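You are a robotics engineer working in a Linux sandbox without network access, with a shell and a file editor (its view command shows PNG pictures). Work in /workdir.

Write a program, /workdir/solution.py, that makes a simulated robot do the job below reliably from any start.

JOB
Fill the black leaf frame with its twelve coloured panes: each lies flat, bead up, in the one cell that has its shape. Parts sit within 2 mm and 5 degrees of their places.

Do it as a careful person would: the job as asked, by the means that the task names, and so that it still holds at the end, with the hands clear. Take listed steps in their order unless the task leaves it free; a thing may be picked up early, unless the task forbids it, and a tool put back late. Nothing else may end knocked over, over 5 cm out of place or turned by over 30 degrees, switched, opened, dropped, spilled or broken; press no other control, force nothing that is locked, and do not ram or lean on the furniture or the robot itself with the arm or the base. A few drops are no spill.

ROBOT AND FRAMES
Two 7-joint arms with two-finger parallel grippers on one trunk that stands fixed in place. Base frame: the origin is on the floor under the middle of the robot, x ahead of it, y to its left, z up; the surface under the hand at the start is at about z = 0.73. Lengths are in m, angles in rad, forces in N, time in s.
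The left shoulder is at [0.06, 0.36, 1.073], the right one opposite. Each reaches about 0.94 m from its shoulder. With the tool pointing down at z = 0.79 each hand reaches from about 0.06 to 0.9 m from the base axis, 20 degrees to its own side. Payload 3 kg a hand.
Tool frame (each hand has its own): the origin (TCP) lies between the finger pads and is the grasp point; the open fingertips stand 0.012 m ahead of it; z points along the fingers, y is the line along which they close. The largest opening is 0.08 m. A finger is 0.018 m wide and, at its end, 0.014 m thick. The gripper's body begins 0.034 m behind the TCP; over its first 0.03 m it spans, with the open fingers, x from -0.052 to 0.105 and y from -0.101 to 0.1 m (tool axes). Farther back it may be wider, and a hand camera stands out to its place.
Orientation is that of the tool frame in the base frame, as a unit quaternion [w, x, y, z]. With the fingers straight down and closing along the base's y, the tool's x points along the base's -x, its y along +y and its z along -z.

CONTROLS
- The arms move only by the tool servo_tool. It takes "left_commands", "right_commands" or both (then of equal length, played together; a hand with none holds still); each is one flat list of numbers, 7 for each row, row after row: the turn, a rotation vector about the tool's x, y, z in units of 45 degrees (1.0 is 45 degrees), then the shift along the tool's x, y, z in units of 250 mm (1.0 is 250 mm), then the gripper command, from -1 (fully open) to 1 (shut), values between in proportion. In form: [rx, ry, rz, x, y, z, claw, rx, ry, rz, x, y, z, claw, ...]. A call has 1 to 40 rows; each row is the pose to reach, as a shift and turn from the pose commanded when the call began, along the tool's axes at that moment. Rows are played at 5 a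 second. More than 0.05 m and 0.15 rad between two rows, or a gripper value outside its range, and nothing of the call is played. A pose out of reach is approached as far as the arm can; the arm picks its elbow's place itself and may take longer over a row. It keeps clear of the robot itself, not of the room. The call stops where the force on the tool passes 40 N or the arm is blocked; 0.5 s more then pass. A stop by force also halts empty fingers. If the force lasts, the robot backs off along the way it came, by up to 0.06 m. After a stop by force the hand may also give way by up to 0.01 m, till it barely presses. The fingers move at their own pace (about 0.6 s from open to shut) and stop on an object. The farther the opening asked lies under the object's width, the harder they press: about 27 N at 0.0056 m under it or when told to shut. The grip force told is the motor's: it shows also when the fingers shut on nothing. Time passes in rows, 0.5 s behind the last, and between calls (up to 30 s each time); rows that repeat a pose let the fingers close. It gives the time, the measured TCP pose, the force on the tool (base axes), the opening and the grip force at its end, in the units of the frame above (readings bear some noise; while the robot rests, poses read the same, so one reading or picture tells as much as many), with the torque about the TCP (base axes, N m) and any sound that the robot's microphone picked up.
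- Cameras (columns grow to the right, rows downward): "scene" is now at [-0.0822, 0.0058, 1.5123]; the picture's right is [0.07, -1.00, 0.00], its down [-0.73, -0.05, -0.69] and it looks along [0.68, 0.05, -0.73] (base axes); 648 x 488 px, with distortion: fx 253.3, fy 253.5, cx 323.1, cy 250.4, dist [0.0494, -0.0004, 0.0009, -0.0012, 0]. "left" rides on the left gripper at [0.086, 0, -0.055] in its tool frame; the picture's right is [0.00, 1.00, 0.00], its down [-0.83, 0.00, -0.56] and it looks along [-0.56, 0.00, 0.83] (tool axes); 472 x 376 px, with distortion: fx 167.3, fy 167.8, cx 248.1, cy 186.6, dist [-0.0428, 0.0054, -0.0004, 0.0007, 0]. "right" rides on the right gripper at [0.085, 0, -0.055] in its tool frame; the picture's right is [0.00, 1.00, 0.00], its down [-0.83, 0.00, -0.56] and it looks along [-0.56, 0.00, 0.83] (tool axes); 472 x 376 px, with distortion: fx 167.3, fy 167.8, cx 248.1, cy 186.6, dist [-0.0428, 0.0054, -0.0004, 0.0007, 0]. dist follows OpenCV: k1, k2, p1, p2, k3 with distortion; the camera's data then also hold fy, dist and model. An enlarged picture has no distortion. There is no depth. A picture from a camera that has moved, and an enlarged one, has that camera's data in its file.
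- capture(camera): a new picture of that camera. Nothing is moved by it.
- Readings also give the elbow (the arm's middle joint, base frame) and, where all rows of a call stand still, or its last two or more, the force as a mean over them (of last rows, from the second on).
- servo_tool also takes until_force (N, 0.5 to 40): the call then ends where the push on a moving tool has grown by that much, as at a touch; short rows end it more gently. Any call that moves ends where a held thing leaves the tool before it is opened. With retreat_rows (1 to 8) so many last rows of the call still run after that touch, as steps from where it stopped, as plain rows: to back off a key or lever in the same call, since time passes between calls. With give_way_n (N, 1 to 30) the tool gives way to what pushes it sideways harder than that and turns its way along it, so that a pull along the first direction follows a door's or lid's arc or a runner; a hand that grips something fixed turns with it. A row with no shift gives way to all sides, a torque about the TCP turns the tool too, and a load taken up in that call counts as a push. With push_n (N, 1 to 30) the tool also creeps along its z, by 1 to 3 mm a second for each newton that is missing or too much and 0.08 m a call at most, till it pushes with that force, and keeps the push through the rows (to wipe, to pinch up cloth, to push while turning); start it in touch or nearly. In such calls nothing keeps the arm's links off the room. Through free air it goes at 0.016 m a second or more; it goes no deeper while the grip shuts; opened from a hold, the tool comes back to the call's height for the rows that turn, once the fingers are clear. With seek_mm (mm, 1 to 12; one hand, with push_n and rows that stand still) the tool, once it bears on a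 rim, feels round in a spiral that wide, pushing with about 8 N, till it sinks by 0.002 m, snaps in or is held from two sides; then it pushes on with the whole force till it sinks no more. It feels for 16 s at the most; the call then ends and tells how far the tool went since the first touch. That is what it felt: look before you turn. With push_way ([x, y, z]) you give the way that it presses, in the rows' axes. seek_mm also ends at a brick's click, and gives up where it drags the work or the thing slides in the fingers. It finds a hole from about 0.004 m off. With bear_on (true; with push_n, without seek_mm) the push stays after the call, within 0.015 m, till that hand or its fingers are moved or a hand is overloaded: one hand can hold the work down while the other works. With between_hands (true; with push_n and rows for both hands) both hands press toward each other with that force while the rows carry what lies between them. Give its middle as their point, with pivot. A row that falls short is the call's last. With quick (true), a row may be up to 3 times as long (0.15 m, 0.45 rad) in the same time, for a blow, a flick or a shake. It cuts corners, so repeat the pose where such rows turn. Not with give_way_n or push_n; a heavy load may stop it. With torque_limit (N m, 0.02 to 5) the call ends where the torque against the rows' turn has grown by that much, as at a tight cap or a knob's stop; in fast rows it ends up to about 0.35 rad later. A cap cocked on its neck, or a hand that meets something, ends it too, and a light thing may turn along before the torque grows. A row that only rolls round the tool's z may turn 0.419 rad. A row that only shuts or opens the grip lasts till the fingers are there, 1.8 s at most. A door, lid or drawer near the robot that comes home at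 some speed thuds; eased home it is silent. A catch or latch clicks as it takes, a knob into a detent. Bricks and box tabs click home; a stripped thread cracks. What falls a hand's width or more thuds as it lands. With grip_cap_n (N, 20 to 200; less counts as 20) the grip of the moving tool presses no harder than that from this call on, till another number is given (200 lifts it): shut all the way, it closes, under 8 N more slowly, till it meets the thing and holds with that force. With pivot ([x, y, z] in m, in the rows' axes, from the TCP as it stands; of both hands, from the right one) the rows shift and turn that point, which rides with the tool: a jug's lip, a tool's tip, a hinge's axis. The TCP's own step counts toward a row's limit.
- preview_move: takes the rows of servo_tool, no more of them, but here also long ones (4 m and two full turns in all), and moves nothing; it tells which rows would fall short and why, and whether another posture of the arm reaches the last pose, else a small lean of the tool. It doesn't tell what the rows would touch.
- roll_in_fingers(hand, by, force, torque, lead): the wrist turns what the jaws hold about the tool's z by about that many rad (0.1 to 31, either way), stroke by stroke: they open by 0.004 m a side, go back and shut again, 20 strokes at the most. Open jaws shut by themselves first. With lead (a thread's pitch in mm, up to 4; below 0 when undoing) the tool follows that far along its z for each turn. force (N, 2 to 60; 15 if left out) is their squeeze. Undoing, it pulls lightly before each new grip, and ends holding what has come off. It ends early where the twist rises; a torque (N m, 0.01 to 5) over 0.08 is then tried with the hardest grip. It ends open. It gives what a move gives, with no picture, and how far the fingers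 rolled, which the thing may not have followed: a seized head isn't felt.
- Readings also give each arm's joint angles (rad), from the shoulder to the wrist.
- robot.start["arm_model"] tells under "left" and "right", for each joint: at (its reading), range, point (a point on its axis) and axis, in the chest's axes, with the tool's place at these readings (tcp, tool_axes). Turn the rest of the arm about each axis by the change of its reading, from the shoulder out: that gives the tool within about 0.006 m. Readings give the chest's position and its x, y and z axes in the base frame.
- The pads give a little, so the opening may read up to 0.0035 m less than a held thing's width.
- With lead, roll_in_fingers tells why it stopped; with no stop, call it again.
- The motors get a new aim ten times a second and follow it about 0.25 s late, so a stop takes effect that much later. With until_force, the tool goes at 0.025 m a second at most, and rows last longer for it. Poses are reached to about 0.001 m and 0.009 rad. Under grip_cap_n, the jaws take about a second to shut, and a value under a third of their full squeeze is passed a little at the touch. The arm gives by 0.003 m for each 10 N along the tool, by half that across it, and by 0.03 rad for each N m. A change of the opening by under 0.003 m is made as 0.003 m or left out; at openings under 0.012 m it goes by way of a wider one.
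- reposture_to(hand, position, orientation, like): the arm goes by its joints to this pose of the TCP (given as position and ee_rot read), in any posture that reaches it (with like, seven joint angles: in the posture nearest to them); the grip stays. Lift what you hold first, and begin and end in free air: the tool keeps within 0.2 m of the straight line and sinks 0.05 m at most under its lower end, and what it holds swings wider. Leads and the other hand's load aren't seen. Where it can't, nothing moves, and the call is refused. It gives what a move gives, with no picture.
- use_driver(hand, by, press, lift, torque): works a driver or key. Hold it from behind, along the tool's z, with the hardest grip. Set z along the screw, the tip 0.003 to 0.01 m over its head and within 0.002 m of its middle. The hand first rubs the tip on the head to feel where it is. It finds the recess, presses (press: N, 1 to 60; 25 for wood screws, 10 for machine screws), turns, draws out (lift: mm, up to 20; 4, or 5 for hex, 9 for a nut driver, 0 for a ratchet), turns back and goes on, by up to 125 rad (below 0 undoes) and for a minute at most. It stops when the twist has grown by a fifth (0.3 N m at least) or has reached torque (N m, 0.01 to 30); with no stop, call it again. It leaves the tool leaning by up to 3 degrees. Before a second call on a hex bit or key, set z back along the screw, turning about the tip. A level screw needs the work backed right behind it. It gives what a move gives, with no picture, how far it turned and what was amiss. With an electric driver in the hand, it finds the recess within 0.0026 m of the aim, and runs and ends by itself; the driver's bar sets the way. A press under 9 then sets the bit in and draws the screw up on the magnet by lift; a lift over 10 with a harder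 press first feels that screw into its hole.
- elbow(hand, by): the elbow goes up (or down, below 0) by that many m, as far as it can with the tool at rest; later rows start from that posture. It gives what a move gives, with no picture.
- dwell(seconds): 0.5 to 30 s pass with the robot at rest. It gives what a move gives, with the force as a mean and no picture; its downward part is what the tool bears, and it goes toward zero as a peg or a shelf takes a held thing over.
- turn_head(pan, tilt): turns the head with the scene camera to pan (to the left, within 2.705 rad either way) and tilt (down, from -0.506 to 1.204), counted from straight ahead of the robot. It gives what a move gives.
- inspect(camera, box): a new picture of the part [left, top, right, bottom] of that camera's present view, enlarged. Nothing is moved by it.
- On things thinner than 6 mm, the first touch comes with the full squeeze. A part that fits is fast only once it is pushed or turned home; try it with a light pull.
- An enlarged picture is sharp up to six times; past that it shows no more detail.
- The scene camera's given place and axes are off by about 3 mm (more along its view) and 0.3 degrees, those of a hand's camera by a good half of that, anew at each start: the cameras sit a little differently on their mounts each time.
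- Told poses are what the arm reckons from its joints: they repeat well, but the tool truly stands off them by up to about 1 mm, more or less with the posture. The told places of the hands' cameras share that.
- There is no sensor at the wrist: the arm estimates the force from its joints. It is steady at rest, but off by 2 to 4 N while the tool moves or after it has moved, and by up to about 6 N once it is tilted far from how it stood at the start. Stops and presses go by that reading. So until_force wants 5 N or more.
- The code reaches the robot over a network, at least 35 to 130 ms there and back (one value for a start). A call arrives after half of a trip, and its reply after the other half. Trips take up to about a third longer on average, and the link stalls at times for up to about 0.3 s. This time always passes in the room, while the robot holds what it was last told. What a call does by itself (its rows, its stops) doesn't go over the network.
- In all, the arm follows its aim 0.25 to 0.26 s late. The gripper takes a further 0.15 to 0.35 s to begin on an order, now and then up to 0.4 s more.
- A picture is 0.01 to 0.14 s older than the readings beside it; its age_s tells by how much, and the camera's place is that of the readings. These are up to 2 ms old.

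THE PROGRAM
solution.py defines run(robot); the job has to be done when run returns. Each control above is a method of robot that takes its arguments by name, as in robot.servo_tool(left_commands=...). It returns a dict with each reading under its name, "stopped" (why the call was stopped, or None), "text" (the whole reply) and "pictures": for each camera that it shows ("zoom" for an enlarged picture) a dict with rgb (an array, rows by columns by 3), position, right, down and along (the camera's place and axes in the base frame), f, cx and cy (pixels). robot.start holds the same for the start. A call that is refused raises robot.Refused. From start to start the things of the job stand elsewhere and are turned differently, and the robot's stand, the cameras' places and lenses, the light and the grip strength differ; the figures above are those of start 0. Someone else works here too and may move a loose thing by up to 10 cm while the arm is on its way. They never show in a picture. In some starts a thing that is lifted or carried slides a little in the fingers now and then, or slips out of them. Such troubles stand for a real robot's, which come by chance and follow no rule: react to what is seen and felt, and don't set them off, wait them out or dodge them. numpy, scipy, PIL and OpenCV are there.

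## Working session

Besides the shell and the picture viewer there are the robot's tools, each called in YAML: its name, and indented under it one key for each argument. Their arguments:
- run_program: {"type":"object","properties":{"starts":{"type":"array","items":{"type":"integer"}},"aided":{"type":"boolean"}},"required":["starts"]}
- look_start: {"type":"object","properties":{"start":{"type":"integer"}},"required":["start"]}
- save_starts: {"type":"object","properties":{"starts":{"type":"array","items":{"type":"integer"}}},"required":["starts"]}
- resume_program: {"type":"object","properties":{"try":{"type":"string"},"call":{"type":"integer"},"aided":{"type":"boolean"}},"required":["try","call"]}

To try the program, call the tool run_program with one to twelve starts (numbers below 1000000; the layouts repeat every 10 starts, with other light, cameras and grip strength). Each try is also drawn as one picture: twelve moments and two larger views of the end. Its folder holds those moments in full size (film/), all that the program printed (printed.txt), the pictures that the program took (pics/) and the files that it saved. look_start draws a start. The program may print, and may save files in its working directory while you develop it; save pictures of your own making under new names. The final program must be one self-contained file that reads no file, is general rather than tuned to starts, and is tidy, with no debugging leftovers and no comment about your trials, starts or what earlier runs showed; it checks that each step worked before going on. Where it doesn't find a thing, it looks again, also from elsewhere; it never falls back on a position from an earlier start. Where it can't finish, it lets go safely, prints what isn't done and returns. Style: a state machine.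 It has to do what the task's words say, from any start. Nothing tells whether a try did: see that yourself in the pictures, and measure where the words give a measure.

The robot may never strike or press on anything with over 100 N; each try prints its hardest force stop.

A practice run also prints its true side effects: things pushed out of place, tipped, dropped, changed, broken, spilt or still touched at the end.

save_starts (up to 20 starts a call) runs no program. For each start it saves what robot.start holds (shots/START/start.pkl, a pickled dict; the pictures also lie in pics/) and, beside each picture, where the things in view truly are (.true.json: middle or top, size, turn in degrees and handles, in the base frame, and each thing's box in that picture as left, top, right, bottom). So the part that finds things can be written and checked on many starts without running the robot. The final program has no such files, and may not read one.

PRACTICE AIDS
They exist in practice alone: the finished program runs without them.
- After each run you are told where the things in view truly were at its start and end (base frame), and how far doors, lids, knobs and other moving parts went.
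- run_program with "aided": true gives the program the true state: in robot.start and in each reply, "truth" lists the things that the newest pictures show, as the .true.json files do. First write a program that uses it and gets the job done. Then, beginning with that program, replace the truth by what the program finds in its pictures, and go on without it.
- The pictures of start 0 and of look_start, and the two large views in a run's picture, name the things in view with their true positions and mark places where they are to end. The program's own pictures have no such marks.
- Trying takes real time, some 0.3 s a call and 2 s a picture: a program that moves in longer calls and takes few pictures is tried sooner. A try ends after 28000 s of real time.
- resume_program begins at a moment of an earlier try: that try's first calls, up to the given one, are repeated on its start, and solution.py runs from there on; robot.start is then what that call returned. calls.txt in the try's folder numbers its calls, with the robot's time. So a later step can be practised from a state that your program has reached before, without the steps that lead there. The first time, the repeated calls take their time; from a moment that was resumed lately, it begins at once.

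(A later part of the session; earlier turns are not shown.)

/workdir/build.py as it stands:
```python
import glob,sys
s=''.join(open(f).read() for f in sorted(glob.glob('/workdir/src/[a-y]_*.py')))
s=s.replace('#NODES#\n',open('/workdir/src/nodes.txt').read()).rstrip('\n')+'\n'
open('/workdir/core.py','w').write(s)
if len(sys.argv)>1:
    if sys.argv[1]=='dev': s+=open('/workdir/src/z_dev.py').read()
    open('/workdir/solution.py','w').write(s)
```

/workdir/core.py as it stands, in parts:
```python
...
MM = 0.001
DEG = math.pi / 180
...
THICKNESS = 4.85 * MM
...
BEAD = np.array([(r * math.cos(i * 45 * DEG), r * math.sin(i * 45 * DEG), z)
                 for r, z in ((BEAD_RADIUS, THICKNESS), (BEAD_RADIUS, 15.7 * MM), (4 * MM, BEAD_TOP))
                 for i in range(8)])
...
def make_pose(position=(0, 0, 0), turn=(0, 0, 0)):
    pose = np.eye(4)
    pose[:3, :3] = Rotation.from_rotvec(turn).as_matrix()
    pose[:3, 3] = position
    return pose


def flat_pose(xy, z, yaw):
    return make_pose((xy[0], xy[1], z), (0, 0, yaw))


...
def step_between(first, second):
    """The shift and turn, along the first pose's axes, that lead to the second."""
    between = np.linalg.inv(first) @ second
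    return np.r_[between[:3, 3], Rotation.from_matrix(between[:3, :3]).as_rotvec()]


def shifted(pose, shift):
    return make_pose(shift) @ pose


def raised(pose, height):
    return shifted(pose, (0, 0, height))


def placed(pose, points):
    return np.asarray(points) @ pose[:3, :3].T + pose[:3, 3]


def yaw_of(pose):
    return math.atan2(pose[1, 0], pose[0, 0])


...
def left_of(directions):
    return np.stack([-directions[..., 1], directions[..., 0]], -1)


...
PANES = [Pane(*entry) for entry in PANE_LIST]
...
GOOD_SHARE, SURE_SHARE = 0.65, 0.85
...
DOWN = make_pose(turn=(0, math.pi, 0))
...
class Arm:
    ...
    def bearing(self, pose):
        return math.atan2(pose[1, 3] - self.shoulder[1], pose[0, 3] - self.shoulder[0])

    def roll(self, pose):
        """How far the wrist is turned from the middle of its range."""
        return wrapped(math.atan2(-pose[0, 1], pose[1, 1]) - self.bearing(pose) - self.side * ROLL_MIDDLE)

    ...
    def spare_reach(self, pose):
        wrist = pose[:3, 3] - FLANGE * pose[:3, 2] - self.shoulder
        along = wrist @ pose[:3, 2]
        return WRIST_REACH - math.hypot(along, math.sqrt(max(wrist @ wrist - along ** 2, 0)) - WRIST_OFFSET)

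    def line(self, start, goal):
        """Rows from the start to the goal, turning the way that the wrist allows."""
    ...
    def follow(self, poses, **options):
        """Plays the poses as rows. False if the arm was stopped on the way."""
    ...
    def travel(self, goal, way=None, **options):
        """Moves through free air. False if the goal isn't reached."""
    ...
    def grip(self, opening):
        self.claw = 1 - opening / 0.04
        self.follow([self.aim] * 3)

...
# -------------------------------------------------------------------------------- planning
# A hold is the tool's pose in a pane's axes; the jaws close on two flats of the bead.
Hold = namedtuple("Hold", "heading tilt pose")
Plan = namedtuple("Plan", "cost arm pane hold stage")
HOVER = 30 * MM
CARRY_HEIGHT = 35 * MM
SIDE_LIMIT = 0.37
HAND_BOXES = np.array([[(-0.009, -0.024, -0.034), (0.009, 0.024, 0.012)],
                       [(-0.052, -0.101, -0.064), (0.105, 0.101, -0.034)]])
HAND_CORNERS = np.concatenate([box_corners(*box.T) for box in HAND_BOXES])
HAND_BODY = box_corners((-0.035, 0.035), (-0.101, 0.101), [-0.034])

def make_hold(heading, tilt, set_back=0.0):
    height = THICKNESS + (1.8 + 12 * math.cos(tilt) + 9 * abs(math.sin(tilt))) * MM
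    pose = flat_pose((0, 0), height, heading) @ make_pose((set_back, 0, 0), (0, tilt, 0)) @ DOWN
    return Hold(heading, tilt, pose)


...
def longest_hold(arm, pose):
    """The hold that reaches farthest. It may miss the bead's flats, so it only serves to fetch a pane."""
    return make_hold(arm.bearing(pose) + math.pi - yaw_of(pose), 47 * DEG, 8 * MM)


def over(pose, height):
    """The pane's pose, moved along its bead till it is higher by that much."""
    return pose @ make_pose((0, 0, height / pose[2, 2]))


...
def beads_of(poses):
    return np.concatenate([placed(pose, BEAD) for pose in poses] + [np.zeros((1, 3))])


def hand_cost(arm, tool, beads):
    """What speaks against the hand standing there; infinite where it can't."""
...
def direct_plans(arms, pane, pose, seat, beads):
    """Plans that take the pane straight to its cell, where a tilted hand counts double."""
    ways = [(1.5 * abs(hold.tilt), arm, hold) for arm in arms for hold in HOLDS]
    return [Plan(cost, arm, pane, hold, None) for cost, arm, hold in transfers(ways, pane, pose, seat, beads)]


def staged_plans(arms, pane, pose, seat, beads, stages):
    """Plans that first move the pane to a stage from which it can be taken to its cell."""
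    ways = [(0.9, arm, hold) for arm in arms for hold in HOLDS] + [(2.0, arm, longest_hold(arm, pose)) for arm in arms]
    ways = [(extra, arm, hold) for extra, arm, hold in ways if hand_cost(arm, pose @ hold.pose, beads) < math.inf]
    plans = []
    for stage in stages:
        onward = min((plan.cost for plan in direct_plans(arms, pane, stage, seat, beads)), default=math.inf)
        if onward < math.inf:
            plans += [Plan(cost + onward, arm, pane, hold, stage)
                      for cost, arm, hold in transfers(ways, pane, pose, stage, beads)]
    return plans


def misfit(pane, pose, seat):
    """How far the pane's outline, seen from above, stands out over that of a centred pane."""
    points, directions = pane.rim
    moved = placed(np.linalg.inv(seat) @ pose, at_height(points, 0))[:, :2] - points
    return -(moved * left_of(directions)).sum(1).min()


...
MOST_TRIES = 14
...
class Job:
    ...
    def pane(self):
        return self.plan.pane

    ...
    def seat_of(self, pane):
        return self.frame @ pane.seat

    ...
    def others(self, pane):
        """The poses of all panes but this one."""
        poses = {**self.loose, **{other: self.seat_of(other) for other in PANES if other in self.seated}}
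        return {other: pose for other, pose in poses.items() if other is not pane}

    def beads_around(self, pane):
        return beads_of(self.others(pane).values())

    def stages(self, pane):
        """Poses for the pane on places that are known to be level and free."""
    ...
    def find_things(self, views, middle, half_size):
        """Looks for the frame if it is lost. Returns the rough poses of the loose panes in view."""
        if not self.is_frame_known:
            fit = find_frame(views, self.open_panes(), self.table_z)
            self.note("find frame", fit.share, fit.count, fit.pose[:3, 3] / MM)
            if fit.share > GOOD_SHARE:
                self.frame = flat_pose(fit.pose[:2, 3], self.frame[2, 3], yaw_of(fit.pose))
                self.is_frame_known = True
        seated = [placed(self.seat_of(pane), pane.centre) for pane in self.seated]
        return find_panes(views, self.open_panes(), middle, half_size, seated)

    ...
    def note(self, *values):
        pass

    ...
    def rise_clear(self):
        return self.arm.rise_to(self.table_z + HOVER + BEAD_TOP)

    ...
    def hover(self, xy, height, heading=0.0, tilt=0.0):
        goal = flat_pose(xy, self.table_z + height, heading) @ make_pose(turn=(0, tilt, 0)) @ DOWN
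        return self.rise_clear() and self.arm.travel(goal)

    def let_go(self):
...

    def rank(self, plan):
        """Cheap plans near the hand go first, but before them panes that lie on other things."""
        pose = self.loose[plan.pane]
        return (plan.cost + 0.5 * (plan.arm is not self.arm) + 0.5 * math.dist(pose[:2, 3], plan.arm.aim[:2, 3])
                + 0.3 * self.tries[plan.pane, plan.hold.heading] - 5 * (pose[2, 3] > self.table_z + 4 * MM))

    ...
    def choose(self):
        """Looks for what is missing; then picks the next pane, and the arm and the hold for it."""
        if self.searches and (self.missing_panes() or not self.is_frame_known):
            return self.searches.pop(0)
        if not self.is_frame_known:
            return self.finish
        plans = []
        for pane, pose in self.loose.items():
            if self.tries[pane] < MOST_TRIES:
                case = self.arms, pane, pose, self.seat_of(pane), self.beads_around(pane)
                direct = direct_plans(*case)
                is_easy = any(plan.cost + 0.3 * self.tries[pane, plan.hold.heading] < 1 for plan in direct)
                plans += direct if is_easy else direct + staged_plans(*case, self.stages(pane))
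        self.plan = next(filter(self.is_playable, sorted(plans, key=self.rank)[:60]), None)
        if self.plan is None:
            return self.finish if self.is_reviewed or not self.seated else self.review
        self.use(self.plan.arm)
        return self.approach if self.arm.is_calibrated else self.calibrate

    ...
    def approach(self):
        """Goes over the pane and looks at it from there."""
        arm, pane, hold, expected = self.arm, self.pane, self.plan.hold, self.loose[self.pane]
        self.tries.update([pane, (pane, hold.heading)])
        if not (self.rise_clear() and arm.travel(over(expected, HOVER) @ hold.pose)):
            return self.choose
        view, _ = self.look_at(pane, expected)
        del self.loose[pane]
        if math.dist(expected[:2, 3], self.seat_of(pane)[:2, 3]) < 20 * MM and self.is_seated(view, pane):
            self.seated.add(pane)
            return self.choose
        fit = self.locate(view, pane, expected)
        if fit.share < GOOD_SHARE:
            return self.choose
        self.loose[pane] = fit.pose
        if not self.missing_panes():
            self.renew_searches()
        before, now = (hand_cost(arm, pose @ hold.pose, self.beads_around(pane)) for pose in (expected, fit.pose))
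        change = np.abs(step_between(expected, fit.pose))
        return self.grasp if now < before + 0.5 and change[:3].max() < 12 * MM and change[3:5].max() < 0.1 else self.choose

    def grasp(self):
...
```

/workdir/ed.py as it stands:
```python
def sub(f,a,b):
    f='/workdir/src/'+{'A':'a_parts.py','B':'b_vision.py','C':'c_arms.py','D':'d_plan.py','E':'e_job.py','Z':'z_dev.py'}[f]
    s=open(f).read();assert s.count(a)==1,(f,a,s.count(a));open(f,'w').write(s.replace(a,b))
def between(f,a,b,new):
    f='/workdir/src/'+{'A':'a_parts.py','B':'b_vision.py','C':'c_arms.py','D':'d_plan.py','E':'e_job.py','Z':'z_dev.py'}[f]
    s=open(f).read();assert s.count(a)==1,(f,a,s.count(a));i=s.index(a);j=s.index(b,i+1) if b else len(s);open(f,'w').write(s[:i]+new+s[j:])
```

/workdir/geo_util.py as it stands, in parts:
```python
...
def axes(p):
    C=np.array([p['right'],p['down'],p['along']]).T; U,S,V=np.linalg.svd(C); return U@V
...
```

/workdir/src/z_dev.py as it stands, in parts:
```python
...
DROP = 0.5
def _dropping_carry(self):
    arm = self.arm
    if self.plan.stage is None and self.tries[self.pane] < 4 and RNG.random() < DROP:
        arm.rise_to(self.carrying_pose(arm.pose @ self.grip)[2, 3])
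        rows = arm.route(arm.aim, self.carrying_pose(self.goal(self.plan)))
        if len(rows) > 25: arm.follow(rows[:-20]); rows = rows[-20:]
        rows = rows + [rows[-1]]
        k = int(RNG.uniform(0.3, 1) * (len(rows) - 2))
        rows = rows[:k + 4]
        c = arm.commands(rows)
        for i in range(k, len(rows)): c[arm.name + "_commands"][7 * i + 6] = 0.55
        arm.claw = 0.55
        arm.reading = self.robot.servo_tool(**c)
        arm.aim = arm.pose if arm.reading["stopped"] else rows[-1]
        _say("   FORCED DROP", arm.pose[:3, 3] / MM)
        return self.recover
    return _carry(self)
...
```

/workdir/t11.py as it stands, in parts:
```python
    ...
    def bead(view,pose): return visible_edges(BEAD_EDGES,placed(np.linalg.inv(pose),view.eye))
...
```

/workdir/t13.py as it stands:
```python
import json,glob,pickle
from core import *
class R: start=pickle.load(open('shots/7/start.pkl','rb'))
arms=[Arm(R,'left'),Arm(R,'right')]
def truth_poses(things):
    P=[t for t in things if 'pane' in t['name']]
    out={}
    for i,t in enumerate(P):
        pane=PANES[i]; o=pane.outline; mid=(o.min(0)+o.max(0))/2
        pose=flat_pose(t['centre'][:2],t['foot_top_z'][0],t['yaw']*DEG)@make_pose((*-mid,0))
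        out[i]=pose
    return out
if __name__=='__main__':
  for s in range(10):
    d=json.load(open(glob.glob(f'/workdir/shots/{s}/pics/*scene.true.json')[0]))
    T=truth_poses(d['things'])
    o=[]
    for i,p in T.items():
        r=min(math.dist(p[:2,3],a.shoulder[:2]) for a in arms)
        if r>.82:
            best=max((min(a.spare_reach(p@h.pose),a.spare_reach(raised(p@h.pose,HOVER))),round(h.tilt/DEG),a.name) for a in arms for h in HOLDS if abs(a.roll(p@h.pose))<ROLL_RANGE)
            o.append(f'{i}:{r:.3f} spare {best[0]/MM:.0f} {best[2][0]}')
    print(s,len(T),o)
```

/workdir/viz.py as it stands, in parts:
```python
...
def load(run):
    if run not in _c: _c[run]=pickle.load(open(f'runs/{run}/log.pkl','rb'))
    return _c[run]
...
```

run_program:
  starts: [37,18,42]
  aided: true

```text
start 37: the program ran to its end; ended at 457 s after 285 calls; force stops 0; side effects: none; picture: runs/011_start37/film.png
truly, at the start (base frame, m): leaf pane middle [0.558, -0.264, 0.739], turned -3.0 degrees; leaf pane middle [0.701, 0.185, 0.739], turned -160.0 degrees; leaf pane middle [0.727, -0.258, 0.739], turned 144.0 degrees; leaf pane middle [0.876, 0.303, 0.739], turned 108.0 degrees; leaf pane middle [0.829, -0.157, 0.739], turned -98.0 degrees; leaf pane middle [0.696, 0.29, 0.739], turned 79.0 degrees; leaf pane middle [0.687, -0.174, 0.739], turned 39.0 degrees; leaf pane middle [0.822, 0.196, 0.739], turned 31.0 degrees; leaf pane middle [0.522, 0.19, 0.739], turned 123.0 degrees; leaf pane middle [0.505, -0.089, 0.739], turned -123.0 degrees; leaf pane middle [0.502, 0.087, 0.739], turned 49.0 degrees; leaf pane middle [0.922, -0.219, 0.74], turned 102.0 degrees; letter s block middle [0.675, 0.385, 0.742], turned -65.0 degrees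; letter n block middle [0.61, 0.445, 0.742], turned -165.0 degrees; letter a block middle [0.75, 0.43, 0.742], turned 80.0 degrees; brass lock middle [0.6, 0.535, 0.741], turned -75.0 degrees
truly, at the end (base frame, m): leaf pane middle [0.654, -0.04, 0.745], turned -90.0 degrees; leaf pane middle [0.681, -0.048, 0.745], turned -89.0 degrees; leaf pane middle [0.723, -0.049, 0.745], turned -90.0 degrees; leaf pane middle [0.734, -0.039, 0.745], turned -90.0 degrees; leaf pane middle [0.761, -0.007, 0.745], turned -90.0 degrees; leaf pane middle [0.764, 0.029, 0.745], turned -90.0 degrees; leaf pane middle [0.728, 0.059, 0.745], turned -90.0 degrees; leaf pane middle [0.717, 0.067, 0.745], turned -90.0 degrees; leaf pane middle [0.679, 0.063, 0.745], turned -90.0 degrees; leaf pane middle [0.652, 0.058, 0.745], turned -90.0 degrees; leaf pane middle [0.681, 0.01, 0.745], turned -90.0 degrees; leaf pane middle [0.922, -0.219, 0.74], turned 102.0 degrees; brass lock middle [0.6, 0.535, 0.741], turned -75.0 degrees; letter n block middle [0.61, 0.445, 0.742], turned -165.0 degrees; iron chase middle [0.69, 0.61, 0.742], turned -90.0 degrees; letter s block middle [0.675, 0.385, 0.742], turned -65.0 degrees
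open [11] {'survey': 1, 'approach': 16, 'insert': 11, 'check': 11, 'recover': 3, 'look_around': 3, 'set_down': 1, 'review': 1}

start 18: the program ran to its end; ended at 572 s after 361 calls; force stops 0; side effects: none; picture: runs/011_start18/film.png
truly, at the start (base frame, m): leaf pane middle [0.494, -0.155, 0.739], turned 4.0 degrees; leaf pane middle [0.736, 0.18, 0.739], turned -172.0 degrees; leaf pane middle [0.702, -0.253, 0.739], turned 144.0 degrees; leaf pane middle [0.821, 0.279, 0.739], turned 154.0 degrees; leaf pane middle [0.866, -0.154, 0.739], turned -87.0 degrees; leaf pane middle [0.692, 0.258, 0.739], turned 97.0 degrees; leaf pane middle [0.695, -0.175, 0.739], turned 38.0 degrees; leaf pane middle [0.83, 0.194, 0.739], turned 35.0 degrees; leaf pane middle [0.514, 0.254, 0.739], turned 79.0 degrees; leaf pane middle [0.519, -0.029, 0.739], turned -129.0 degrees; leaf pane middle [0.489, 0.112, 0.739], turned 47.0 degrees; leaf pane middle [0.921, -0.227, 0.74], turned 111.0 degrees; letter s block middle [0.675, 0.385, 0.742], turned -65.0 degrees; letter n block middle [0.61, 0.445, 0.742], turned -165.0 degrees; leaf frame middle [0.71, 0.009, 0.736], turned -90.0 degrees; large silicone mat middle [0.71, 0.01, 0.731], turned -90.0 degrees
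truly, at the end (base frame, m): leaf pane middle [0.654, -0.04, 0.745], turned -90.0 degrees; leaf pane middle [0.681, -0.049, 0.745], turned -90.0 degrees; leaf pane middle [0.723, -0.049, 0.745], turned -90.0 degrees; leaf pane middle [0.735, -0.039, 0.745], turned -90.0 degrees; leaf pane middle [0.761, -0.007, 0.745], turned -90.0 degrees; leaf pane middle [0.764, 0.029, 0.745], turned -90.0 degrees; leaf pane middle [0.729, 0.059, 0.745], turned -90.0 degrees; leaf pane middle [0.718, 0.067, 0.745], turned -90.0 degrees; leaf pane middle [0.679, 0.062, 0.745], turned -90.0 degrees; leaf pane middle [0.652, 0.058, 0.745], turned -90.0 degrees; leaf pane middle [0.681, 0.01, 0.745], turned -90.0 degrees; leaf pane middle [0.623, 0.003, 0.745], turned -90.0 degrees; brass lock middle [0.6, 0.535, 0.741], turned -75.0 degrees; letter n block middle [0.61, 0.445, 0.742], turned -165.0 degrees; iron chase middle [0.69, 0.61, 0.742], turned -90.0 degrees; letter s block middle [0.675, 0.385, 0.742], turned -65.0 degrees
open [] {'survey': 1, 'approach': 23, 'insert': 12, 'check': 12, 'recover': 7, 'look_around': 7, 'set_down': 2, 'review': 1}

start 42: the program ran to its end; ended at 565 s after 339 calls; force stops 0; side effects: none; picture: runs/011_start42/film.png
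truly, at the start (base frame, m): leaf pane middle [0.533, -0.208, 0.739], turned 1.0 degrees; leaf pane middle [0.69, 0.244, 0.739], turned 160.0 degrees; leaf pane middle [0.655, -0.203, 0.739], turned 144.0 degrees; leaf pane middle [0.896, 0.24, 0.739], turned 155.0 degrees; leaf pane middle [0.779, -0.12, 0.739], turned -86.0 degrees; leaf pane middle [0.651, 0.327, 0.739], turned 68.0 degrees; leaf pane middle [0.645, -0.125, 0.739], turned 38.0 degrees; leaf pane middle [0.787, 0.257, 0.739], turned 55.0 degrees; leaf pane middle [0.484, 0.232, 0.739], turned 116.0 degrees; leaf pane middle [0.543, -0.12, 0.739], turned -105.0 degrees; leaf pane middle [0.453, 0.101, 0.739], turned 108.0 degrees; leaf pane middle [0.835, -0.189, 0.74], turned 112.0 degrees; leaf frame middle [0.66, 0.059, 0.736], turned -90.0 degrees; large silicone mat middle [0.66, 0.06, 0.731], turned -90.0 degrees; letter s block middle [0.625, 0.435, 0.742], turned -65.0 degrees; letter n block middle [0.56, 0.495, 0.742], turned -165.0 degrees
truly, at the end (base frame, m): leaf pane middle [0.604, 0.01, 0.745], turned -90.0 degrees; leaf pane middle [0.631, 0.002, 0.745], turned -90.0 degrees; leaf pane middle [0.673, 0.001, 0.745], turned -90.0 degrees; leaf pane middle [0.684, 0.011, 0.745], turned -90.0 degrees; leaf pane middle [0.711, 0.043, 0.745], turned -91.0 degrees; leaf pane middle [0.713, 0.079, 0.745], turned -90.0 degrees; leaf pane middle [0.679, 0.109, 0.745], turned -90.0 degrees; leaf pane middle [0.667, 0.117, 0.745], turned -90.0 degrees; leaf pane middle [0.629, 0.112, 0.745], turned -90.0 degrees; leaf pane middle [0.601, 0.108, 0.745], turned -90.0 degrees; leaf pane middle [0.631, 0.06, 0.745], turned -90.0 degrees; leaf pane middle [0.573, 0.053, 0.745], turned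 -89.0 degrees; brass lock middle [0.55, 0.585, 0.741], turned -75.0 degrees; letter n block middle [0.56, 0.495, 0.742], turned -165.0 degrees; letter s block middle [0.625, 0.435, 0.742], turned -65.0 degrees; iron chase middle [0.64, 0.66, 0.742], turned -90.0 degrees
open [] {'survey': 1, 'approach': 21, 'insert': 12, 'check': 12, 'recover': 6, 'look_around': 6, 'set_down': 1, 'review': 1}
```

```bash
cd /workdir && cat > lg.sh <<'E'
#!/bin/bash
# digest of a run's log
f=runs/$1/log.txt
grep -E "FORCED|STOPPED|preview short|patch|fallen|^put_back|^sweep|^survey|find frame|narrow|mount|Error" $f | sed -E 's/row ([0-9]+)(, [0-9]+)*/row \1/' | cut -c1-${2:-130}
E
chmod +x lg.sh; for s in 37 18 42; do echo == $s; ./lg.sh 011_start$s; done; sed -n '/^review/,$p' runs/011_start18/log.txt | grep -v pic
```

```text
== 37
survey call 0 t 0 cpu 0.94
   find frame 0.91 2087 [674.40 15.27 736.87]
   mount [-0.55 1.85 2.67 -0.22 -0.76 0.68] [85.05 0.14 -54.60] [-0.70 -0.18 -0.11] [679.08 9.48 736.16] 1.75
   FORCED DROP [733.80 53.22 782.99]
   fallen 0.83 345 [729.67 29.71 739.60] 0.27
   FORCED DROP [733.80 52.72 783.79]
   mount [0.18 1.65 3.94 -0.90 -1.60 -0.53] [85.05 0.14 -54.47] [-0.65 -0.91 0.30] [679.09 8.99 736.66] 1.98
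     narrow 1.00 62
   STOPPED call 198 stopped in row 3 (left hand): the held thing left the tool; the commanded pose is now the measured one
     narrow 1.00 57
     narrow 1.00 53
   find frame 0.70 322 [678.22 9.49 736.10]
== 18
survey call 0 t 0 cpu 0.64
   find frame 0.98 2248 [668.32 8.83 736.37]
   mount [0.48 0.76 1.79 -1.01 0.69 0.59] [85.03 -0.00 -54.95] [-0.28 0.72 -0.01] [679.58 10.97 736.34] 1.44
   FORCED DROP [680.52 -46.98 783.49]
   FORCED DROP [679.62 -46.78 783.99]
   FORCED DROP [747.92 133.02 785.49]
   FORCED DROP [619.52 119.02 783.69]
     narrow 1.00 66
     narrow 1.00 37
   FORCED DROP [737.62 94.32 783.69]
   mount [2.08 0.80 3.28 -0.53 0.44 2.80] [85.00 -0.03 -55.16] [-0.13 0.65 -0.55] [680.48 10.41 736.00] 2.06
     narrow 0.82 107
   FORCED DROP [734.57 54.15 784.05]
     narrow 1.00 67
   fallen 0.84 146 [938.74 -216.25 730.47] 0.94
   FORCED DROP [575.87 -11.15 784.25]
     narrow 0.84 33
   find frame 0.53 177 [679.35 10.69 737.74]
== 42
survey call 0 t 0 cpu 0.94
   find frame 0.89 2073 [628.03 63.44 736.84]
   mount [-0.59 0.88 0.41 -0.75 -0.55 0.90] [85.03 -0.04 -54.79] [-0.72 1.10 0.05] [629.08 61.85 736.49] 1.46
   FORCED DROP [628.88 4.30 785.45]
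   fallen 0.77 268 [629.23 4.54 738.26] 6.76
   FORCED DROP [668.78 23.00 787.15]
   patch [0.66 -0.01 0.74]
   fallen 0.96 429 [661.37 -15.91 740.80] 0.41
   FORCED DROP [622.88 64.00 785.55]
     narrow 0.98 53
     narrow 0.99 55
     narrow 0.00 0
   FORCED DROP [661.28 -73.30 787.55]
   mount [-1.10 1.85 4.04 0.08 -1.12 -1.67] [85.08 0.07 -53.96] [0.12 1.26 0.25] [629.77 62.21 736.56] 1.69
   FORCED DROP [710.42 46.66 783.85]
   fallen 0.85 299 [851.49 -175.73 731.26] 0.72
   FORCED DROP [646.28 30.90 785.55]
   patch [0.62 0.03 0.74]
   fallen 0.88 371 [613.60 43.74 741.00] 0.56
     narrow 1.00 53
   find frame 0.66 231 [628.35 60.85 736.83]
review call 342 t 559.80 cpu 86.34
     frame 0.96 323 [-0.04 2.15 0.73 -0.16 -1.58 -1.19] [0.04 0.04 0.07]
   seated 0 0.84 260 0.52 1.20 0.11
   seated 1 0.68 246 0.87 0.22 0.87
   seated 2 0.79 296 1.00 0.42 0.79
   seated 3 0.76 387 1.14 0.84 0.62
   seated 4 0.86 147 1.22 0.88 0.44
   seated 5 0.76 275 2.02 1.03 3.61
   seated 6 0.69 329 0.45 0.34 0.94
   seated 7 0.82 306 1.14 0.70 0.73
   seated 8 0.69 226 0.47 0.25 1.19
   seated 9 0.86 286 0.35 0.96 -0.45
   seated 10 0.86 222 0.50 0.17 0.40
   seated 11 0.93 230 0.97 0.79 0.13
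choose call 356 t 562.90 cpu 87.46
finish call 356 t 562.90 cpu 87.46
   find frame 0.53 177 [679.35 10.69 737.74]
```

```bash
cd /workdir && python - <<'E'
from ed import *
sub('D','''# A hold is the tool's pose in a pane's axes; the jaws close on two flats of the bead.
Hold = namedtuple("Hold", "heading tilt pose")
''','''# A hold is the tool's pose in a pane's axes. In a grip, the jaws close on two flats of the bead.
Hold = namedtuple("Hold", "heading tilt pose is_grip")
''')
between('D','def make_hold(','def over(','''def tilted(heading, tilt):
    """The tool pointing down, then tilted so that its camera's side rises."""
    return make_pose(turn=(0, 0, heading)) @ make_pose(turn=(0, tilt, 0)) @ DOWN


def bead_hold(heading, tilt):
    height = THICKNESS + 1.8 * MM + FINGERTIP @ (-abs(math.sin(tilt)), 0, math.cos(tilt))
    return Hold(heading, tilt, raised(tilted(heading, tilt), height), True)


def fingertip_hold(heading, spot):
    pose = shifted(tilted(heading, DRAG_TILT), (*spot, THICKNESS)) @ make_pose(-FINGERTIP)
    return Hold(heading, DRAG_TILT, pose, False)


HOLDS = [bead_hold((22.5 + 45 * i) * DEG, tilt * DEG) for i in range(8) for tilt in (0, -10, 10, 20, 30, 38, 45)]


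''')
sub('D','SIDE_LIMIT = 0.37\n','''SIDE_LIMIT = 0.37
DRAG_TILT, DRAG_LENGTH = 40 * DEG, 50 * MM
FINGERTIP = np.array([-0.009, 0, 0.012])
''')
sub('D','''    ways = [(0.9, arm, hold) for arm in arms for hold in HOLDS] + [(2.0, arm, longest_hold(arm, pose)) for arm in arms]
    ways = [(extra, arm, hold) for extra, arm, hold in ways if hand_cost(arm, pose @ hold.pose, beads) < math.inf]
''','''    ways = [(0.9, arm, hold) for arm in arms for hold in HOLDS if hand_cost(arm, pose @ hold.pose, beads) < math.inf]
''')
sub('D','def misfit(','''def drag_plans(arms, pane, pose, beads):
    """Plans that draw a pane whose bead is out of reach towards a shoulder, by a spot on its glass."""
    points, directions = pane.rim
    spots = (points + 4 * MM * left_of(directions))[::4]
    spots = [spot for spot in spots if np.linalg.norm(points - spot, axis=1).min() > 3.9 * MM]
    beads, plans = np.r_[beads, placed(pose, BEAD)], []
    for arm in arms:
        way = arm.bearing(pose) + math.pi
        stage = shifted(pose, DRAG_LENGTH * np.array([math.cos(way), math.sin(way), 0]))
        for spot in spots:
            hold = fingertip_hold(way - yaw_of(pose), spot)
            cost = 5 + 5 * math.dist(spot, pane.centre[:2]) + hand_cost(arm, pose @ hold.pose, beads)
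            if cost < math.inf:
                plans.append(Plan(cost, arm, pane, hold, stage))
    return plans


def misfit(''')
between('E','        plans = []\n        for pane, pose in self.loose','        self.plan = next(','''        plans = [plan for pane in self.loose if self.tries[pane] < MOST_TRIES for plan in self.plans_for(pane)]
''')
sub('E','    def rank(self','''    def plans_for(self, pane):
        pose, seat, beads = self.loose[pane], self.seat_of(pane), self.beads_around(pane)
        plans = direct_plans(self.arms, pane, pose, seat, beads)
        if all(plan.cost + 0.3 * self.tries[pane, plan.hold.heading] > 1 for plan in plans):
            plans += staged_plans(self.arms, pane, pose, seat, beads, self.stages(pane))
        is_far = all(math.dist(pose[:2, 3], arm.shoulder[:2]) > 0.85 for arm in self.arms)
        return drag_plans(self.arms, pane, pose, beads) if is_far and not plans else plans

    def rank(self''')
sub('E','''        return self.grasp if now < before + 0.5 and change[:3].max() < 12 * MM and change[3:5].max() < 0.1 else self.choose
''','''        if now > before + 0.5 or change[:3].max() > 12 * MM or change[3:5].max() > 0.1:
            return self.choose
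        return self.grasp if hold.is_grip else self.drag

    def drag(self):
        """Draws the pane nearer with the shut fingertips pressed lightly on its glass."""
        arm, pose = self.arm, self.loose[self.pane]
        start, shift = raised(pose, -1.5 * MM) @ self.plan.hold.pose, self.plan.stage[:3, 3] - pose[:3, 3]
        arm.grip(0)
        rows = [raised(start, height * MM) for height in (22, 14, 8, 4, 2, 0, 0)]
        rows += [shifted(start, part * shift * (1, 1, 0)) for part in np.linspace(0, 1, 11)]
        arm.follow(arm.line(arm.aim, rows[0]) + rows[1:])
        self.note("drag", arm.reading[arm.name + "_force"], step_between(arm.aim, arm.pose) / MM)
        self.loose[self.pane] = shifted(pose, arm.pose[:3, 3] - start[:3, 3])
        self.loose[self.pane][2, 3] = pose[2, 3]
        self.rise_clear()
        return self.choose
''')
sub('E','''        goal = flat_pose(xy, self.table_z + height, heading) @ make_pose(turn=(0, tilt, 0)) @ DOWN
        return self.rise_clear() and self.arm.travel(goal)
''','''        return self.rise_clear() and self.arm.travel(shifted(tilted(heading, tilt), (*xy, self.table_z + height)))
''')
sub('E','''            if fit.share > GOOD_SHARE:
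                self.frame = flat_pose(''','''            if fit.share > 0.45 and fit.count > 80:
                self.frame = flat_pose(''')
sub('Z','DROP = 0.0','DROP = 0.0') if False else None
E
cat > t17.py <<'E'
import time
from t13 import *
for s in (7,8):
    d=json.load(open(glob.glob(f'/workdir/shots/{s}/pics/*scene.true.json')[0]))
    T=truth_poses(d['things']);p=T[11];a=arms[1]
    P=drag_plans(arms,PANES[11],p,beads_of([]))
    b=min(P,key=lambda x:x.cost);t=p@b.hold.pose
    print(s,len(P),b.cost,b.arm.name,a.spare_reach(t)/MM,a.roll(t)/DEG,b.hold.pose[:3,3]/MM,placed(b.hold.pose,FINGERTIP)/MM)
print(HOLDS[0].pose[2,3],HOLDS[1].pose[2,3],HOLDS[6].pose[2,3])
E
python build.py && python t17.py; tail -3 runs/011_start37/calls.txt | cut -c1-150; grep -n "^review" runs/011_start37/log.txt
```

```text
7 20 5.042379138604289 right 19.6807026433502 135.43851507104827 [-5.41479162 28.38494759 19.8276218 ] [-5.44956447 27.56663474  4.85      ]
8 18 5.05431504082533 right 23.449856263001887 135.7819257799372 [-5.60027768 30.74746219 19.8276218 ] [-5.76697173 29.94555311  4.85      ]
0.01865 0.02003052663514887 0.021499242404917497
283 456.8 s servo_tool
284 457.1 s inspect
285 457.3 s inspect
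374:review call 268 t 443.50 cpu 72.13
```

```bash
cd /workdir && python - <<'E'
from ed import *
sub('Z','''        k = int(RNG.uniform(0.3, 1) * (len(rows) - 2))
''','''        beads = np.array([q[:2, 3] for q in self.others(self.pane).values()])
        near = [i for i, q in enumerate(rows) if np.linalg.norm(beads - q[:2, 3], axis=1).min() < 0.03]
        k = max(0, int(RNG.choice(near)) - 1) if near else int(RNG.uniform(0.3, 1) * (len(rows) - 2))
''')
E
python build.py dev
```

```text
(no output)
```

run_program:
  starts: [47,28,53,65,76,89]
  aided: true

```text
start 47: the program ran to its end; ended at 526 s after 332 calls; force stops 0; side effects: none; picture: runs/012_start47/film.png
truly, at the start (base frame, m): leaf pane middle [0.558, -0.264, 0.739], turned -3.0 degrees; leaf pane middle [0.701, 0.185, 0.739], turned -160.0 degrees; leaf pane middle [0.727, -0.258, 0.739], turned 144.0 degrees; leaf pane middle [0.876, 0.303, 0.739], turned 108.0 degrees; leaf pane middle [0.829, -0.157, 0.739], turned -98.0 degrees; leaf pane middle [0.696, 0.29, 0.739], turned 79.0 degrees; leaf pane middle [0.687, -0.174, 0.739], turned 39.0 degrees; leaf pane middle [0.822, 0.196, 0.739], turned 31.0 degrees; leaf pane middle [0.522, 0.19, 0.739], turned 123.0 degrees; leaf pane middle [0.505, -0.089, 0.739], turned -123.0 degrees; leaf pane middle [0.502, 0.087, 0.739], turned 49.0 degrees; leaf pane middle [0.922, -0.219, 0.74], turned 102.0 degrees; letter s block middle [0.675, 0.385, 0.742], turned -65.0 degrees; letter n block middle [0.61, 0.445, 0.742], turned -165.0 degrees; letter a block middle [0.75, 0.43, 0.742], turned 80.0 degrees; leaf frame middle [0.71, 0.009, 0.736], turned -90.0 degrees
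truly, at the end (base frame, m): leaf pane middle [0.654, -0.041, 0.745], turned -90.0 degrees; leaf pane middle [0.682, -0.048, 0.745], turned -90.0 degrees; leaf pane middle [0.724, -0.052, 0.747], turned -93.0 degrees; leaf pane middle [0.735, -0.039, 0.745], turned -90.0 degrees; leaf pane middle [0.829, -0.157, 0.739], turned -98.0 degrees; leaf pane middle [0.763, 0.029, 0.745], turned -90.0 degrees; leaf pane middle [0.729, 0.059, 0.745], turned -91.0 degrees; leaf pane middle [0.718, 0.067, 0.745], turned -90.0 degrees; leaf pane middle [0.68, 0.062, 0.745], turned -90.0 degrees; leaf pane middle [0.652, 0.058, 0.745], turned -90.0 degrees; leaf pane middle [0.681, 0.01, 0.745], turned -90.0 degrees; leaf pane middle [0.623, 0.004, 0.745], turned -89.0 degrees; brass lock middle [0.6, 0.535, 0.741], turned -75.0 degrees; letter n block middle [0.61, 0.445, 0.742], turned -165.0 degrees; iron chase middle [0.69, 0.61, 0.742], turned -90.0 degrees; letter s block middle [0.675, 0.385, 0.742], turned -65.0 degrees
open [2, 4] {'survey': 1, 'approach': 20, 'recover': 5, 'look_around': 5, 'insert': 10, 'check': 9, 'set_down': 1, 'review': 1}

start 28: the program ran to its end; ended at 939 s after 508 calls; force stops 0; side effects: none; picture: runs/012_start28/film.png
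truly, at the start (base frame, m): leaf pane middle [0.494, -0.155, 0.739], turned 4.0 degrees; leaf pane middle [0.736, 0.18, 0.739], turned -172.0 degrees; leaf pane middle [0.702, -0.253, 0.739], turned 144.0 degrees; leaf pane middle [0.821, 0.279, 0.739], turned 154.0 degrees; leaf pane middle [0.866, -0.154, 0.739], turned -87.0 degrees; leaf pane middle [0.692, 0.258, 0.739], turned 97.0 degrees; leaf pane middle [0.695, -0.175, 0.739], turned 38.0 degrees; leaf pane middle [0.83, 0.194, 0.739], turned 35.0 degrees; leaf pane middle [0.514, 0.254, 0.739], turned 79.0 degrees; leaf pane middle [0.519, -0.029, 0.739], turned -129.0 degrees; leaf pane middle [0.489, 0.112, 0.739], turned 47.0 degrees; leaf pane middle [0.921, -0.227, 0.74], turned 111.0 degrees; letter s block middle [0.675, 0.385, 0.742], turned -65.0 degrees; letter n block middle [0.61, 0.445, 0.742], turned -165.0 degrees; letter a block middle [0.75, 0.43, 0.742], turned 80.0 degrees; brass lock middle [0.6, 0.535, 0.741], turned -75.0 degrees
truly, at the end (base frame, m): leaf pane middle [0.654, -0.041, 0.745], turned -90.0 degrees; leaf pane middle [0.681, -0.048, 0.745], turned -90.0 degrees; leaf pane middle [0.723, -0.049, 0.745], turned -90.0 degrees; leaf pane middle [0.734, -0.039, 0.745], turned -89.0 degrees; leaf pane middle [0.761, -0.007, 0.745], turned -90.0 degrees; leaf pane middle [0.763, 0.029, 0.745], turned -90.0 degrees; leaf pane middle [0.729, 0.058, 0.745], turned -90.0 degrees; leaf pane middle [0.718, 0.066, 0.745], turned -90.0 degrees; leaf pane middle [0.681, 0.071, 0.744], turned -72.0 degrees; leaf pane middle [0.652, 0.057, 0.745], turned -90.0 degrees; leaf pane middle [0.681, 0.01, 0.745], turned -90.0 degrees; leaf pane middle [0.623, 0.003, 0.745], turned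 -90.0 degrees; brass lock middle [0.6, 0.535, 0.741], turned -75.0 degrees; letter n block middle [0.61, 0.445, 0.742], turned -165.0 degrees; iron chase middle [0.69, 0.61, 0.742], turned -90.0 degrees; letter s block middle [0.675, 0.385, 0.742], turned -65.0 degrees
open [8] {'survey': 3, 'approach': 45, 'recover': 13, 'look_around': 21, 'insert': 11, 'check': 11, 'set_down': 1, 'review': 1}

start 53: the program ran to its end; ended at 602 s after 353 calls; force stops 0; side effects: none; picture: runs/012_start53/film.png
truly, at the start (base frame, m): leaf pane middle [0.498, -0.204, 0.739], turned 7.0 degrees; leaf pane middle [0.674, 0.261, 0.739], turned -139.0 degrees; leaf pane middle [0.652, -0.203, 0.739], turned 144.0 degrees; leaf pane middle [0.902, 0.278, 0.739], turned 160.0 degrees; leaf pane middle [0.774, -0.136, 0.739], turned -95.0 degrees; leaf pane middle [0.63, 0.34, 0.739], turned 104.0 degrees; leaf pane middle [0.645, -0.125, 0.739], turned 38.0 degrees; leaf pane middle [0.896, 0.125, 0.739], turned 22.0 degrees; leaf pane middle [0.508, 0.334, 0.739], turned 117.0 degrees; leaf pane middle [0.467, 0.007, 0.739], turned -127.0 degrees; leaf pane middle [0.487, 0.21, 0.739], turned 80.0 degrees; leaf pane middle [0.75, -0.23, 0.74], turned 91.0 degrees; letter s block middle [0.625, 0.435, 0.742], turned -65.0 degrees; letter n block middle [0.56, 0.495, 0.742], turned -165.0 degrees; letter a block middle [0.7, 0.48, 0.742], turned 80.0 degrees; leaf frame middle [0.66, 0.059, 0.736], turned -90.0 degrees
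truly, at the end (base frame, m): leaf pane middle [0.604, 0.01, 0.745], turned -90.0 degrees; leaf pane middle [0.631, 0.002, 0.745], turned -90.0 degrees; leaf pane middle [0.673, 0.001, 0.745], turned -90.0 degrees; leaf pane middle [0.684, 0.011, 0.745], turned -89.0 degrees; leaf pane middle [0.711, 0.043, 0.745], turned -90.0 degrees; leaf pane middle [0.713, 0.079, 0.745], turned -90.0 degrees; leaf pane middle [0.679, 0.109, 0.745], turned -90.0 degrees; leaf pane middle [0.668, 0.117, 0.745], turned -90.0 degrees; leaf pane middle [0.629, 0.112, 0.745], turned -89.0 degrees; leaf pane middle [0.602, 0.108, 0.745], turned -90.0 degrees; leaf pane middle [0.631, 0.061, 0.745], turned -90.0 degrees; leaf pane middle [0.615, -0.004, 0.746], turned -107.0 degrees; brass lock middle [0.55, 0.585, 0.741], turned -75.0 degrees; letter n block middle [0.56, 0.495, 0.742], turned -165.0 degrees; letter s block middle [0.625, 0.435, 0.742], turned -65.0 degrees; iron chase middle [0.64, 0.66, 0.742], turned -90.0 degrees
open [11] {'survey': 1, 'approach': 27, 'insert': 10, 'check': 10, 'recover': 9, 'look_around': 10, 'set_down': 2, 'review': 1}

start 65: the program ran to its end; ended at 631 s after 410 calls; force stops 0; side effects: none; picture: runs/012_start65/film.png
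truly, at the start (base frame, m): leaf pane middle [0.452, -0.172, 0.739], turned -10.0 degrees; leaf pane middle [0.654, 0.229, 0.739], turned -156.0 degrees; leaf pane middle [0.652, -0.203, 0.739], turned 144.0 degrees; leaf pane middle [0.897, 0.255, 0.739], turned 164.0 degrees; leaf pane middle [0.825, -0.112, 0.739], turned -80.0 degrees; leaf pane middle [0.654, 0.323, 0.739], turned 113.0 degrees; leaf pane middle [0.645, -0.125, 0.739], turned 38.0 degrees; leaf pane middle [0.786, 0.281, 0.739], turned 40.0 degrees; leaf pane middle [0.548, 0.328, 0.739], turned 66.0 degrees; leaf pane middle [0.538, -0.119, 0.739], turned -102.0 degrees; leaf pane middle [0.525, 0.229, 0.739], turned 77.0 degrees; leaf pane middle [0.801, -0.184, 0.74], turned 92.0 degrees; leaf frame middle [0.66, 0.059, 0.736], turned -90.0 degrees; large silicone mat middle [0.66, 0.06, 0.731], turned -90.0 degrees; letter s block middle [0.625, 0.435, 0.742], turned -65.0 degrees; letter n block middle [0.56, 0.495, 0.742], turned -165.0 degrees
truly, at the end (base frame, m): leaf pane middle [0.604, 0.01, 0.745], turned -90.0 degrees; leaf pane middle [0.631, 0.002, 0.745], turned -89.0 degrees; leaf pane middle [0.673, 0.002, 0.745], turned -90.0 degrees; leaf pane middle [0.684, 0.012, 0.745], turned -90.0 degrees; leaf pane middle [0.711, 0.044, 0.745], turned -90.0 degrees; leaf pane middle [0.713, 0.079, 0.745], turned -90.0 degrees; leaf pane middle [0.669, 0.1, 0.748], turned -92.0 degrees; leaf pane middle [0.667, 0.117, 0.745], turned -89.0 degrees; leaf pane middle [0.629, 0.112, 0.745], turned -90.0 degrees; leaf pane middle [0.602, 0.108, 0.745], turned -90.0 degrees; leaf pane middle [0.63, 0.061, 0.745], turned -90.0 degrees; leaf pane middle [0.573, 0.053, 0.745], turned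 -89.0 degrees; brass lock middle [0.55, 0.585, 0.741], turned -75.0 degrees; letter n block middle [0.56, 0.495, 0.742], turned -165.0 degrees; letter s block middle [0.625, 0.435, 0.742], turned -65.0 degrees; iron chase middle [0.64, 0.66, 0.742], turned -90.0 degrees
open [] {'survey': 1, 'approach': 24, 'insert': 15, 'check': 11, 'recover': 6, 'look_around': 6, 'put_back': 2, 'set_down': 3, 'review': 1}

start 76: the program ran to its end; ended at 875 s after 453 calls; force stops 0; side effects: none; picture: runs/012_start76/film.png
truly, at the start (base frame, m): leaf pane middle [0.588, -0.239, 0.739], turned 0.0 degrees; leaf pane middle [0.659, 0.23, 0.739], turned -145.0 degrees; leaf pane middle [0.702, -0.253, 0.739], turned 144.0 degrees; leaf pane middle [0.808, 0.285, 0.739], turned 151.0 degrees; leaf pane middle [0.85, -0.161, 0.739], turned -94.0 degrees; leaf pane middle [0.692, 0.309, 0.739], turned 91.0 degrees; leaf pane middle [0.709, -0.174, 0.739], turned 37.0 degrees; leaf pane middle [0.863, 0.191, 0.739], turned 30.0 degrees; leaf pane middle [0.544, 0.24, 0.739], turned 109.0 degrees; leaf pane middle [0.537, -0.122, 0.739], turned -87.0 degrees; leaf pane middle [0.473, 0.069, 0.739], turned 104.0 degrees; leaf pane middle [0.884, -0.235, 0.74], turned 108.0 degrees; letter s block middle [0.675, 0.385, 0.742], turned -65.0 degrees; letter n block middle [0.61, 0.445, 0.742], turned -165.0 degrees; leaf frame middle [0.71, 0.009, 0.736], turned -90.0 degrees; large silicone mat middle [0.71, 0.01, 0.731], turned -90.0 degrees
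truly, at the end (base frame, m): leaf pane middle [0.654, -0.04, 0.745], turned -90.0 degrees; leaf pane middle [0.681, -0.048, 0.745], turned -90.0 degrees; leaf pane middle [0.688, -0.134, 0.745], turned -113.0 degrees; leaf pane middle [0.734, -0.039, 0.745], turned -90.0 degrees; leaf pane middle [0.761, -0.007, 0.745], turned -90.0 degrees; leaf pane middle [0.764, 0.029, 0.745], turned -90.0 degrees; leaf pane middle [0.73, 0.059, 0.745], turned -90.0 degrees; leaf pane middle [0.717, 0.067, 0.745], turned -90.0 degrees; leaf pane middle [0.68, 0.062, 0.745], turned -91.0 degrees; leaf pane middle [0.652, 0.058, 0.745], turned -90.0 degrees; leaf pane middle [0.681, 0.01, 0.745], turned -90.0 degrees; leaf pane middle [0.739, -0.116, 0.742], turned -1.0 degrees; brass lock middle [0.6, 0.535, 0.741], turned -75.0 degrees; letter n block middle [0.61, 0.445, 0.742], turned -165.0 degrees; iron chase middle [0.69, 0.61, 0.742], turned -90.0 degrees; letter s block middle [0.675, 0.385, 0.742], turned -65.0 degrees
open [2, 11] {'survey': 2, 'approach': 43, 'recover': 11, 'look_around': 14, 'insert': 10, 'check': 10, 'sweep': 4, 'set_down': 2, 'review': 1}

start 89: the program ran to its end; ended at 839 s after 653 calls; force stops 5, the hardest at 48 N; side effects: none; picture: runs/012_start89/film.png
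truly, at the start (base frame, m): leaf pane middle [0.514, -0.142, 0.739], turned 30.0 degrees; leaf pane middle [0.698, 0.209, 0.739], turned -151.0 degrees; leaf pane middle [0.702, -0.253, 0.739], turned 144.0 degrees; leaf pane middle [0.913, 0.184, 0.739], turned 132.0 degrees; leaf pane middle [0.891, -0.161, 0.739], turned -78.0 degrees; leaf pane middle [0.711, 0.279, 0.739], turned 87.0 degrees; leaf pane middle [0.694, -0.173, 0.739], turned 37.0 degrees; leaf pane middle [0.826, 0.222, 0.739], turned 33.0 degrees; leaf pane middle [0.531, 0.259, 0.739], turned 124.0 degrees; leaf pane middle [0.603, -0.188, 0.739], turned -85.0 degrees; leaf pane middle [0.506, 0.092, 0.739], turned 58.0 degrees; leaf pane middle [0.836, -0.27, 0.74], turned 86.0 degrees; leaf frame middle [0.71, 0.009, 0.736], turned -90.0 degrees; large silicone mat middle [0.71, 0.01, 0.731], turned -90.0 degrees; letter s block middle [0.675, 0.385, 0.742], turned -65.0 degrees; letter n block middle [0.61, 0.445, 0.742], turned -165.0 degrees
truly, at the end (base frame, m): leaf pane middle [0.654, -0.04, 0.745], turned -90.0 degrees; leaf pane middle [0.681, -0.049, 0.745], turned -89.0 degrees; leaf pane middle [0.724, -0.049, 0.745], turned -90.0 degrees; leaf pane middle [0.734, -0.039, 0.745], turned -89.0 degrees; leaf pane middle [0.891, -0.161, 0.739], turned -78.0 degrees; leaf pane middle [0.763, 0.029, 0.745], turned -90.0 degrees; leaf pane middle [0.73, 0.059, 0.745], turned -90.0 degrees; leaf pane middle [0.717, 0.066, 0.745], turned -90.0 degrees; leaf pane middle [0.68, 0.061, 0.745], turned -90.0 degrees; leaf pane middle [0.651, 0.058, 0.745], turned -90.0 degrees; leaf pane middle [0.681, 0.01, 0.745], turned -90.0 degrees; leaf pane middle [0.836, -0.27, 0.74],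 turned 86.0 degrees; brass lock middle [0.6, 0.535, 0.741], turned -75.0 degrees; letter n block middle [0.61, 0.445, 0.742], turned -165.0 degrees; leaf frame middle [0.71, 0.008, 0.736], turned -90.0 degrees; large silicone mat middle [0.71, 0.01, 0.731], turned -90.0 degrees
open [4, 11] {'survey': 2, 'approach': 33, 'insert': 12, 'check': 10, 'look_around': 12, 'recover': 10, 'set_down': 3, 'put_back': 1, 'review': 1}
```

```bash
cd /workdir
grep -n -E "STOPPED|preview short" runs/012_start89/log.txt | sed -E 's/row ([0-9]+)(, [0-9]+)*/row \1/' | cut -c1-200 | awk '{k=$2 $3 $4; if (k==p && $2=="preview") n++; else {if (n) print "  (+" n ")"; n=0; print}; p=k}' | head -30; grep -h -B1 -A12 "^drag" runs/012_start47/log.txt | cut -c1-120
```

```text
239:   preview short right hand would fall short: row 1 (row 1: joint 5, 6 at its end (1 is at the shoulder); short by 0.004 m and 0.087 rad; ano
  (+2)
242:   preview short left hand would fall short: row 27 (row 27: the arm would meet the other arm; short by 0.009 m and 0.035 rad; no clear posture reaches the last pose from here; it does with the to
244:   STOPPED call 206 stopped in row 22 (left hand): the force on the tool passed its limit at 40 N (the readings are from after the stop) (hand on the other arm); the commanded pose is now the meas
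247:   STOPPED call 208 stopped in row 6 (left hand): the force on the tool passed its limit at 44 N (the readings are from after the stop) (hand on the other arm); the commanded pose is now the measu
250:   STOPPED call 210 stopped in row 8 (left hand): the force on the tool passed its limit at 40 N (the readings are from after the stop) (hand on the other arm); the commanded pose is now the measu
257:   STOPPED call 215 stopped in row 2 (right hand): the force on the tool passed its limit at 44 N (the readings are from after the stop) (hand on the other arm); the commanded pose is now the meas
262:   STOPPED call 218 stopped in row 23 (right hand): the force on the tool passed its limit at 48 N (the readings are from after the stop) (hand on the other arm); the commanded pose is now the mea
320:   preview short left hand would fall short: row 7 (row 7: the arm is stretched; short by 0.008 m and 0.0 rad; another posture of the arm reaches the last pose)
  (+35)
518:   preview short right hand would fall short: row 1 (row 1: joint 5, 6 at its end (1 is at the shoulder); short by 0.031 m and 0.0 rad; a
  (+10)
538:   preview short left hand would fall short: row 11 (row 11: the arm would meet the other arm; short 
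  (+1)
587:   preview short right hand would fall short: row 1 (row 1: joint 5, 6 at its end (1 is at the shoulder); short by 0.043 m and 0.0 rad; a
   look 0.91 172 [0.22 -0.03 0.09 0.11 4.51 0.08]
drag call 265 t 449.10 cpu 85.77
   drag [-0.70 1.00 4.20] [1.59 1.08 -0.80 1.41 1.72 -7.26]
choose call 268 t 456.30 cpu 85.78
approach call 269 t 456.30 cpu 87.73 pane 11 right h 68 tilt 20 cost 1.52 
   pic 75
   look 0.76 173 [1.15 -0.11 -0.90 -17.42 -3.85 -0.62]
   fallen 0.76 173 [890.22 -218.09 728.44] 0.51
grasp call 271 t 462.00 cpu 92.51
carry call 273 t 470.60 cpu 92.52
align call 276 t 479.80 cpu 92.54
   pic 76
     grip 0.87 46 [-7.27 -0.01 19.27] [-0.00 -0.01 -0.10 -3.44 10.77 3.07]
     narrow 0.71 57
```

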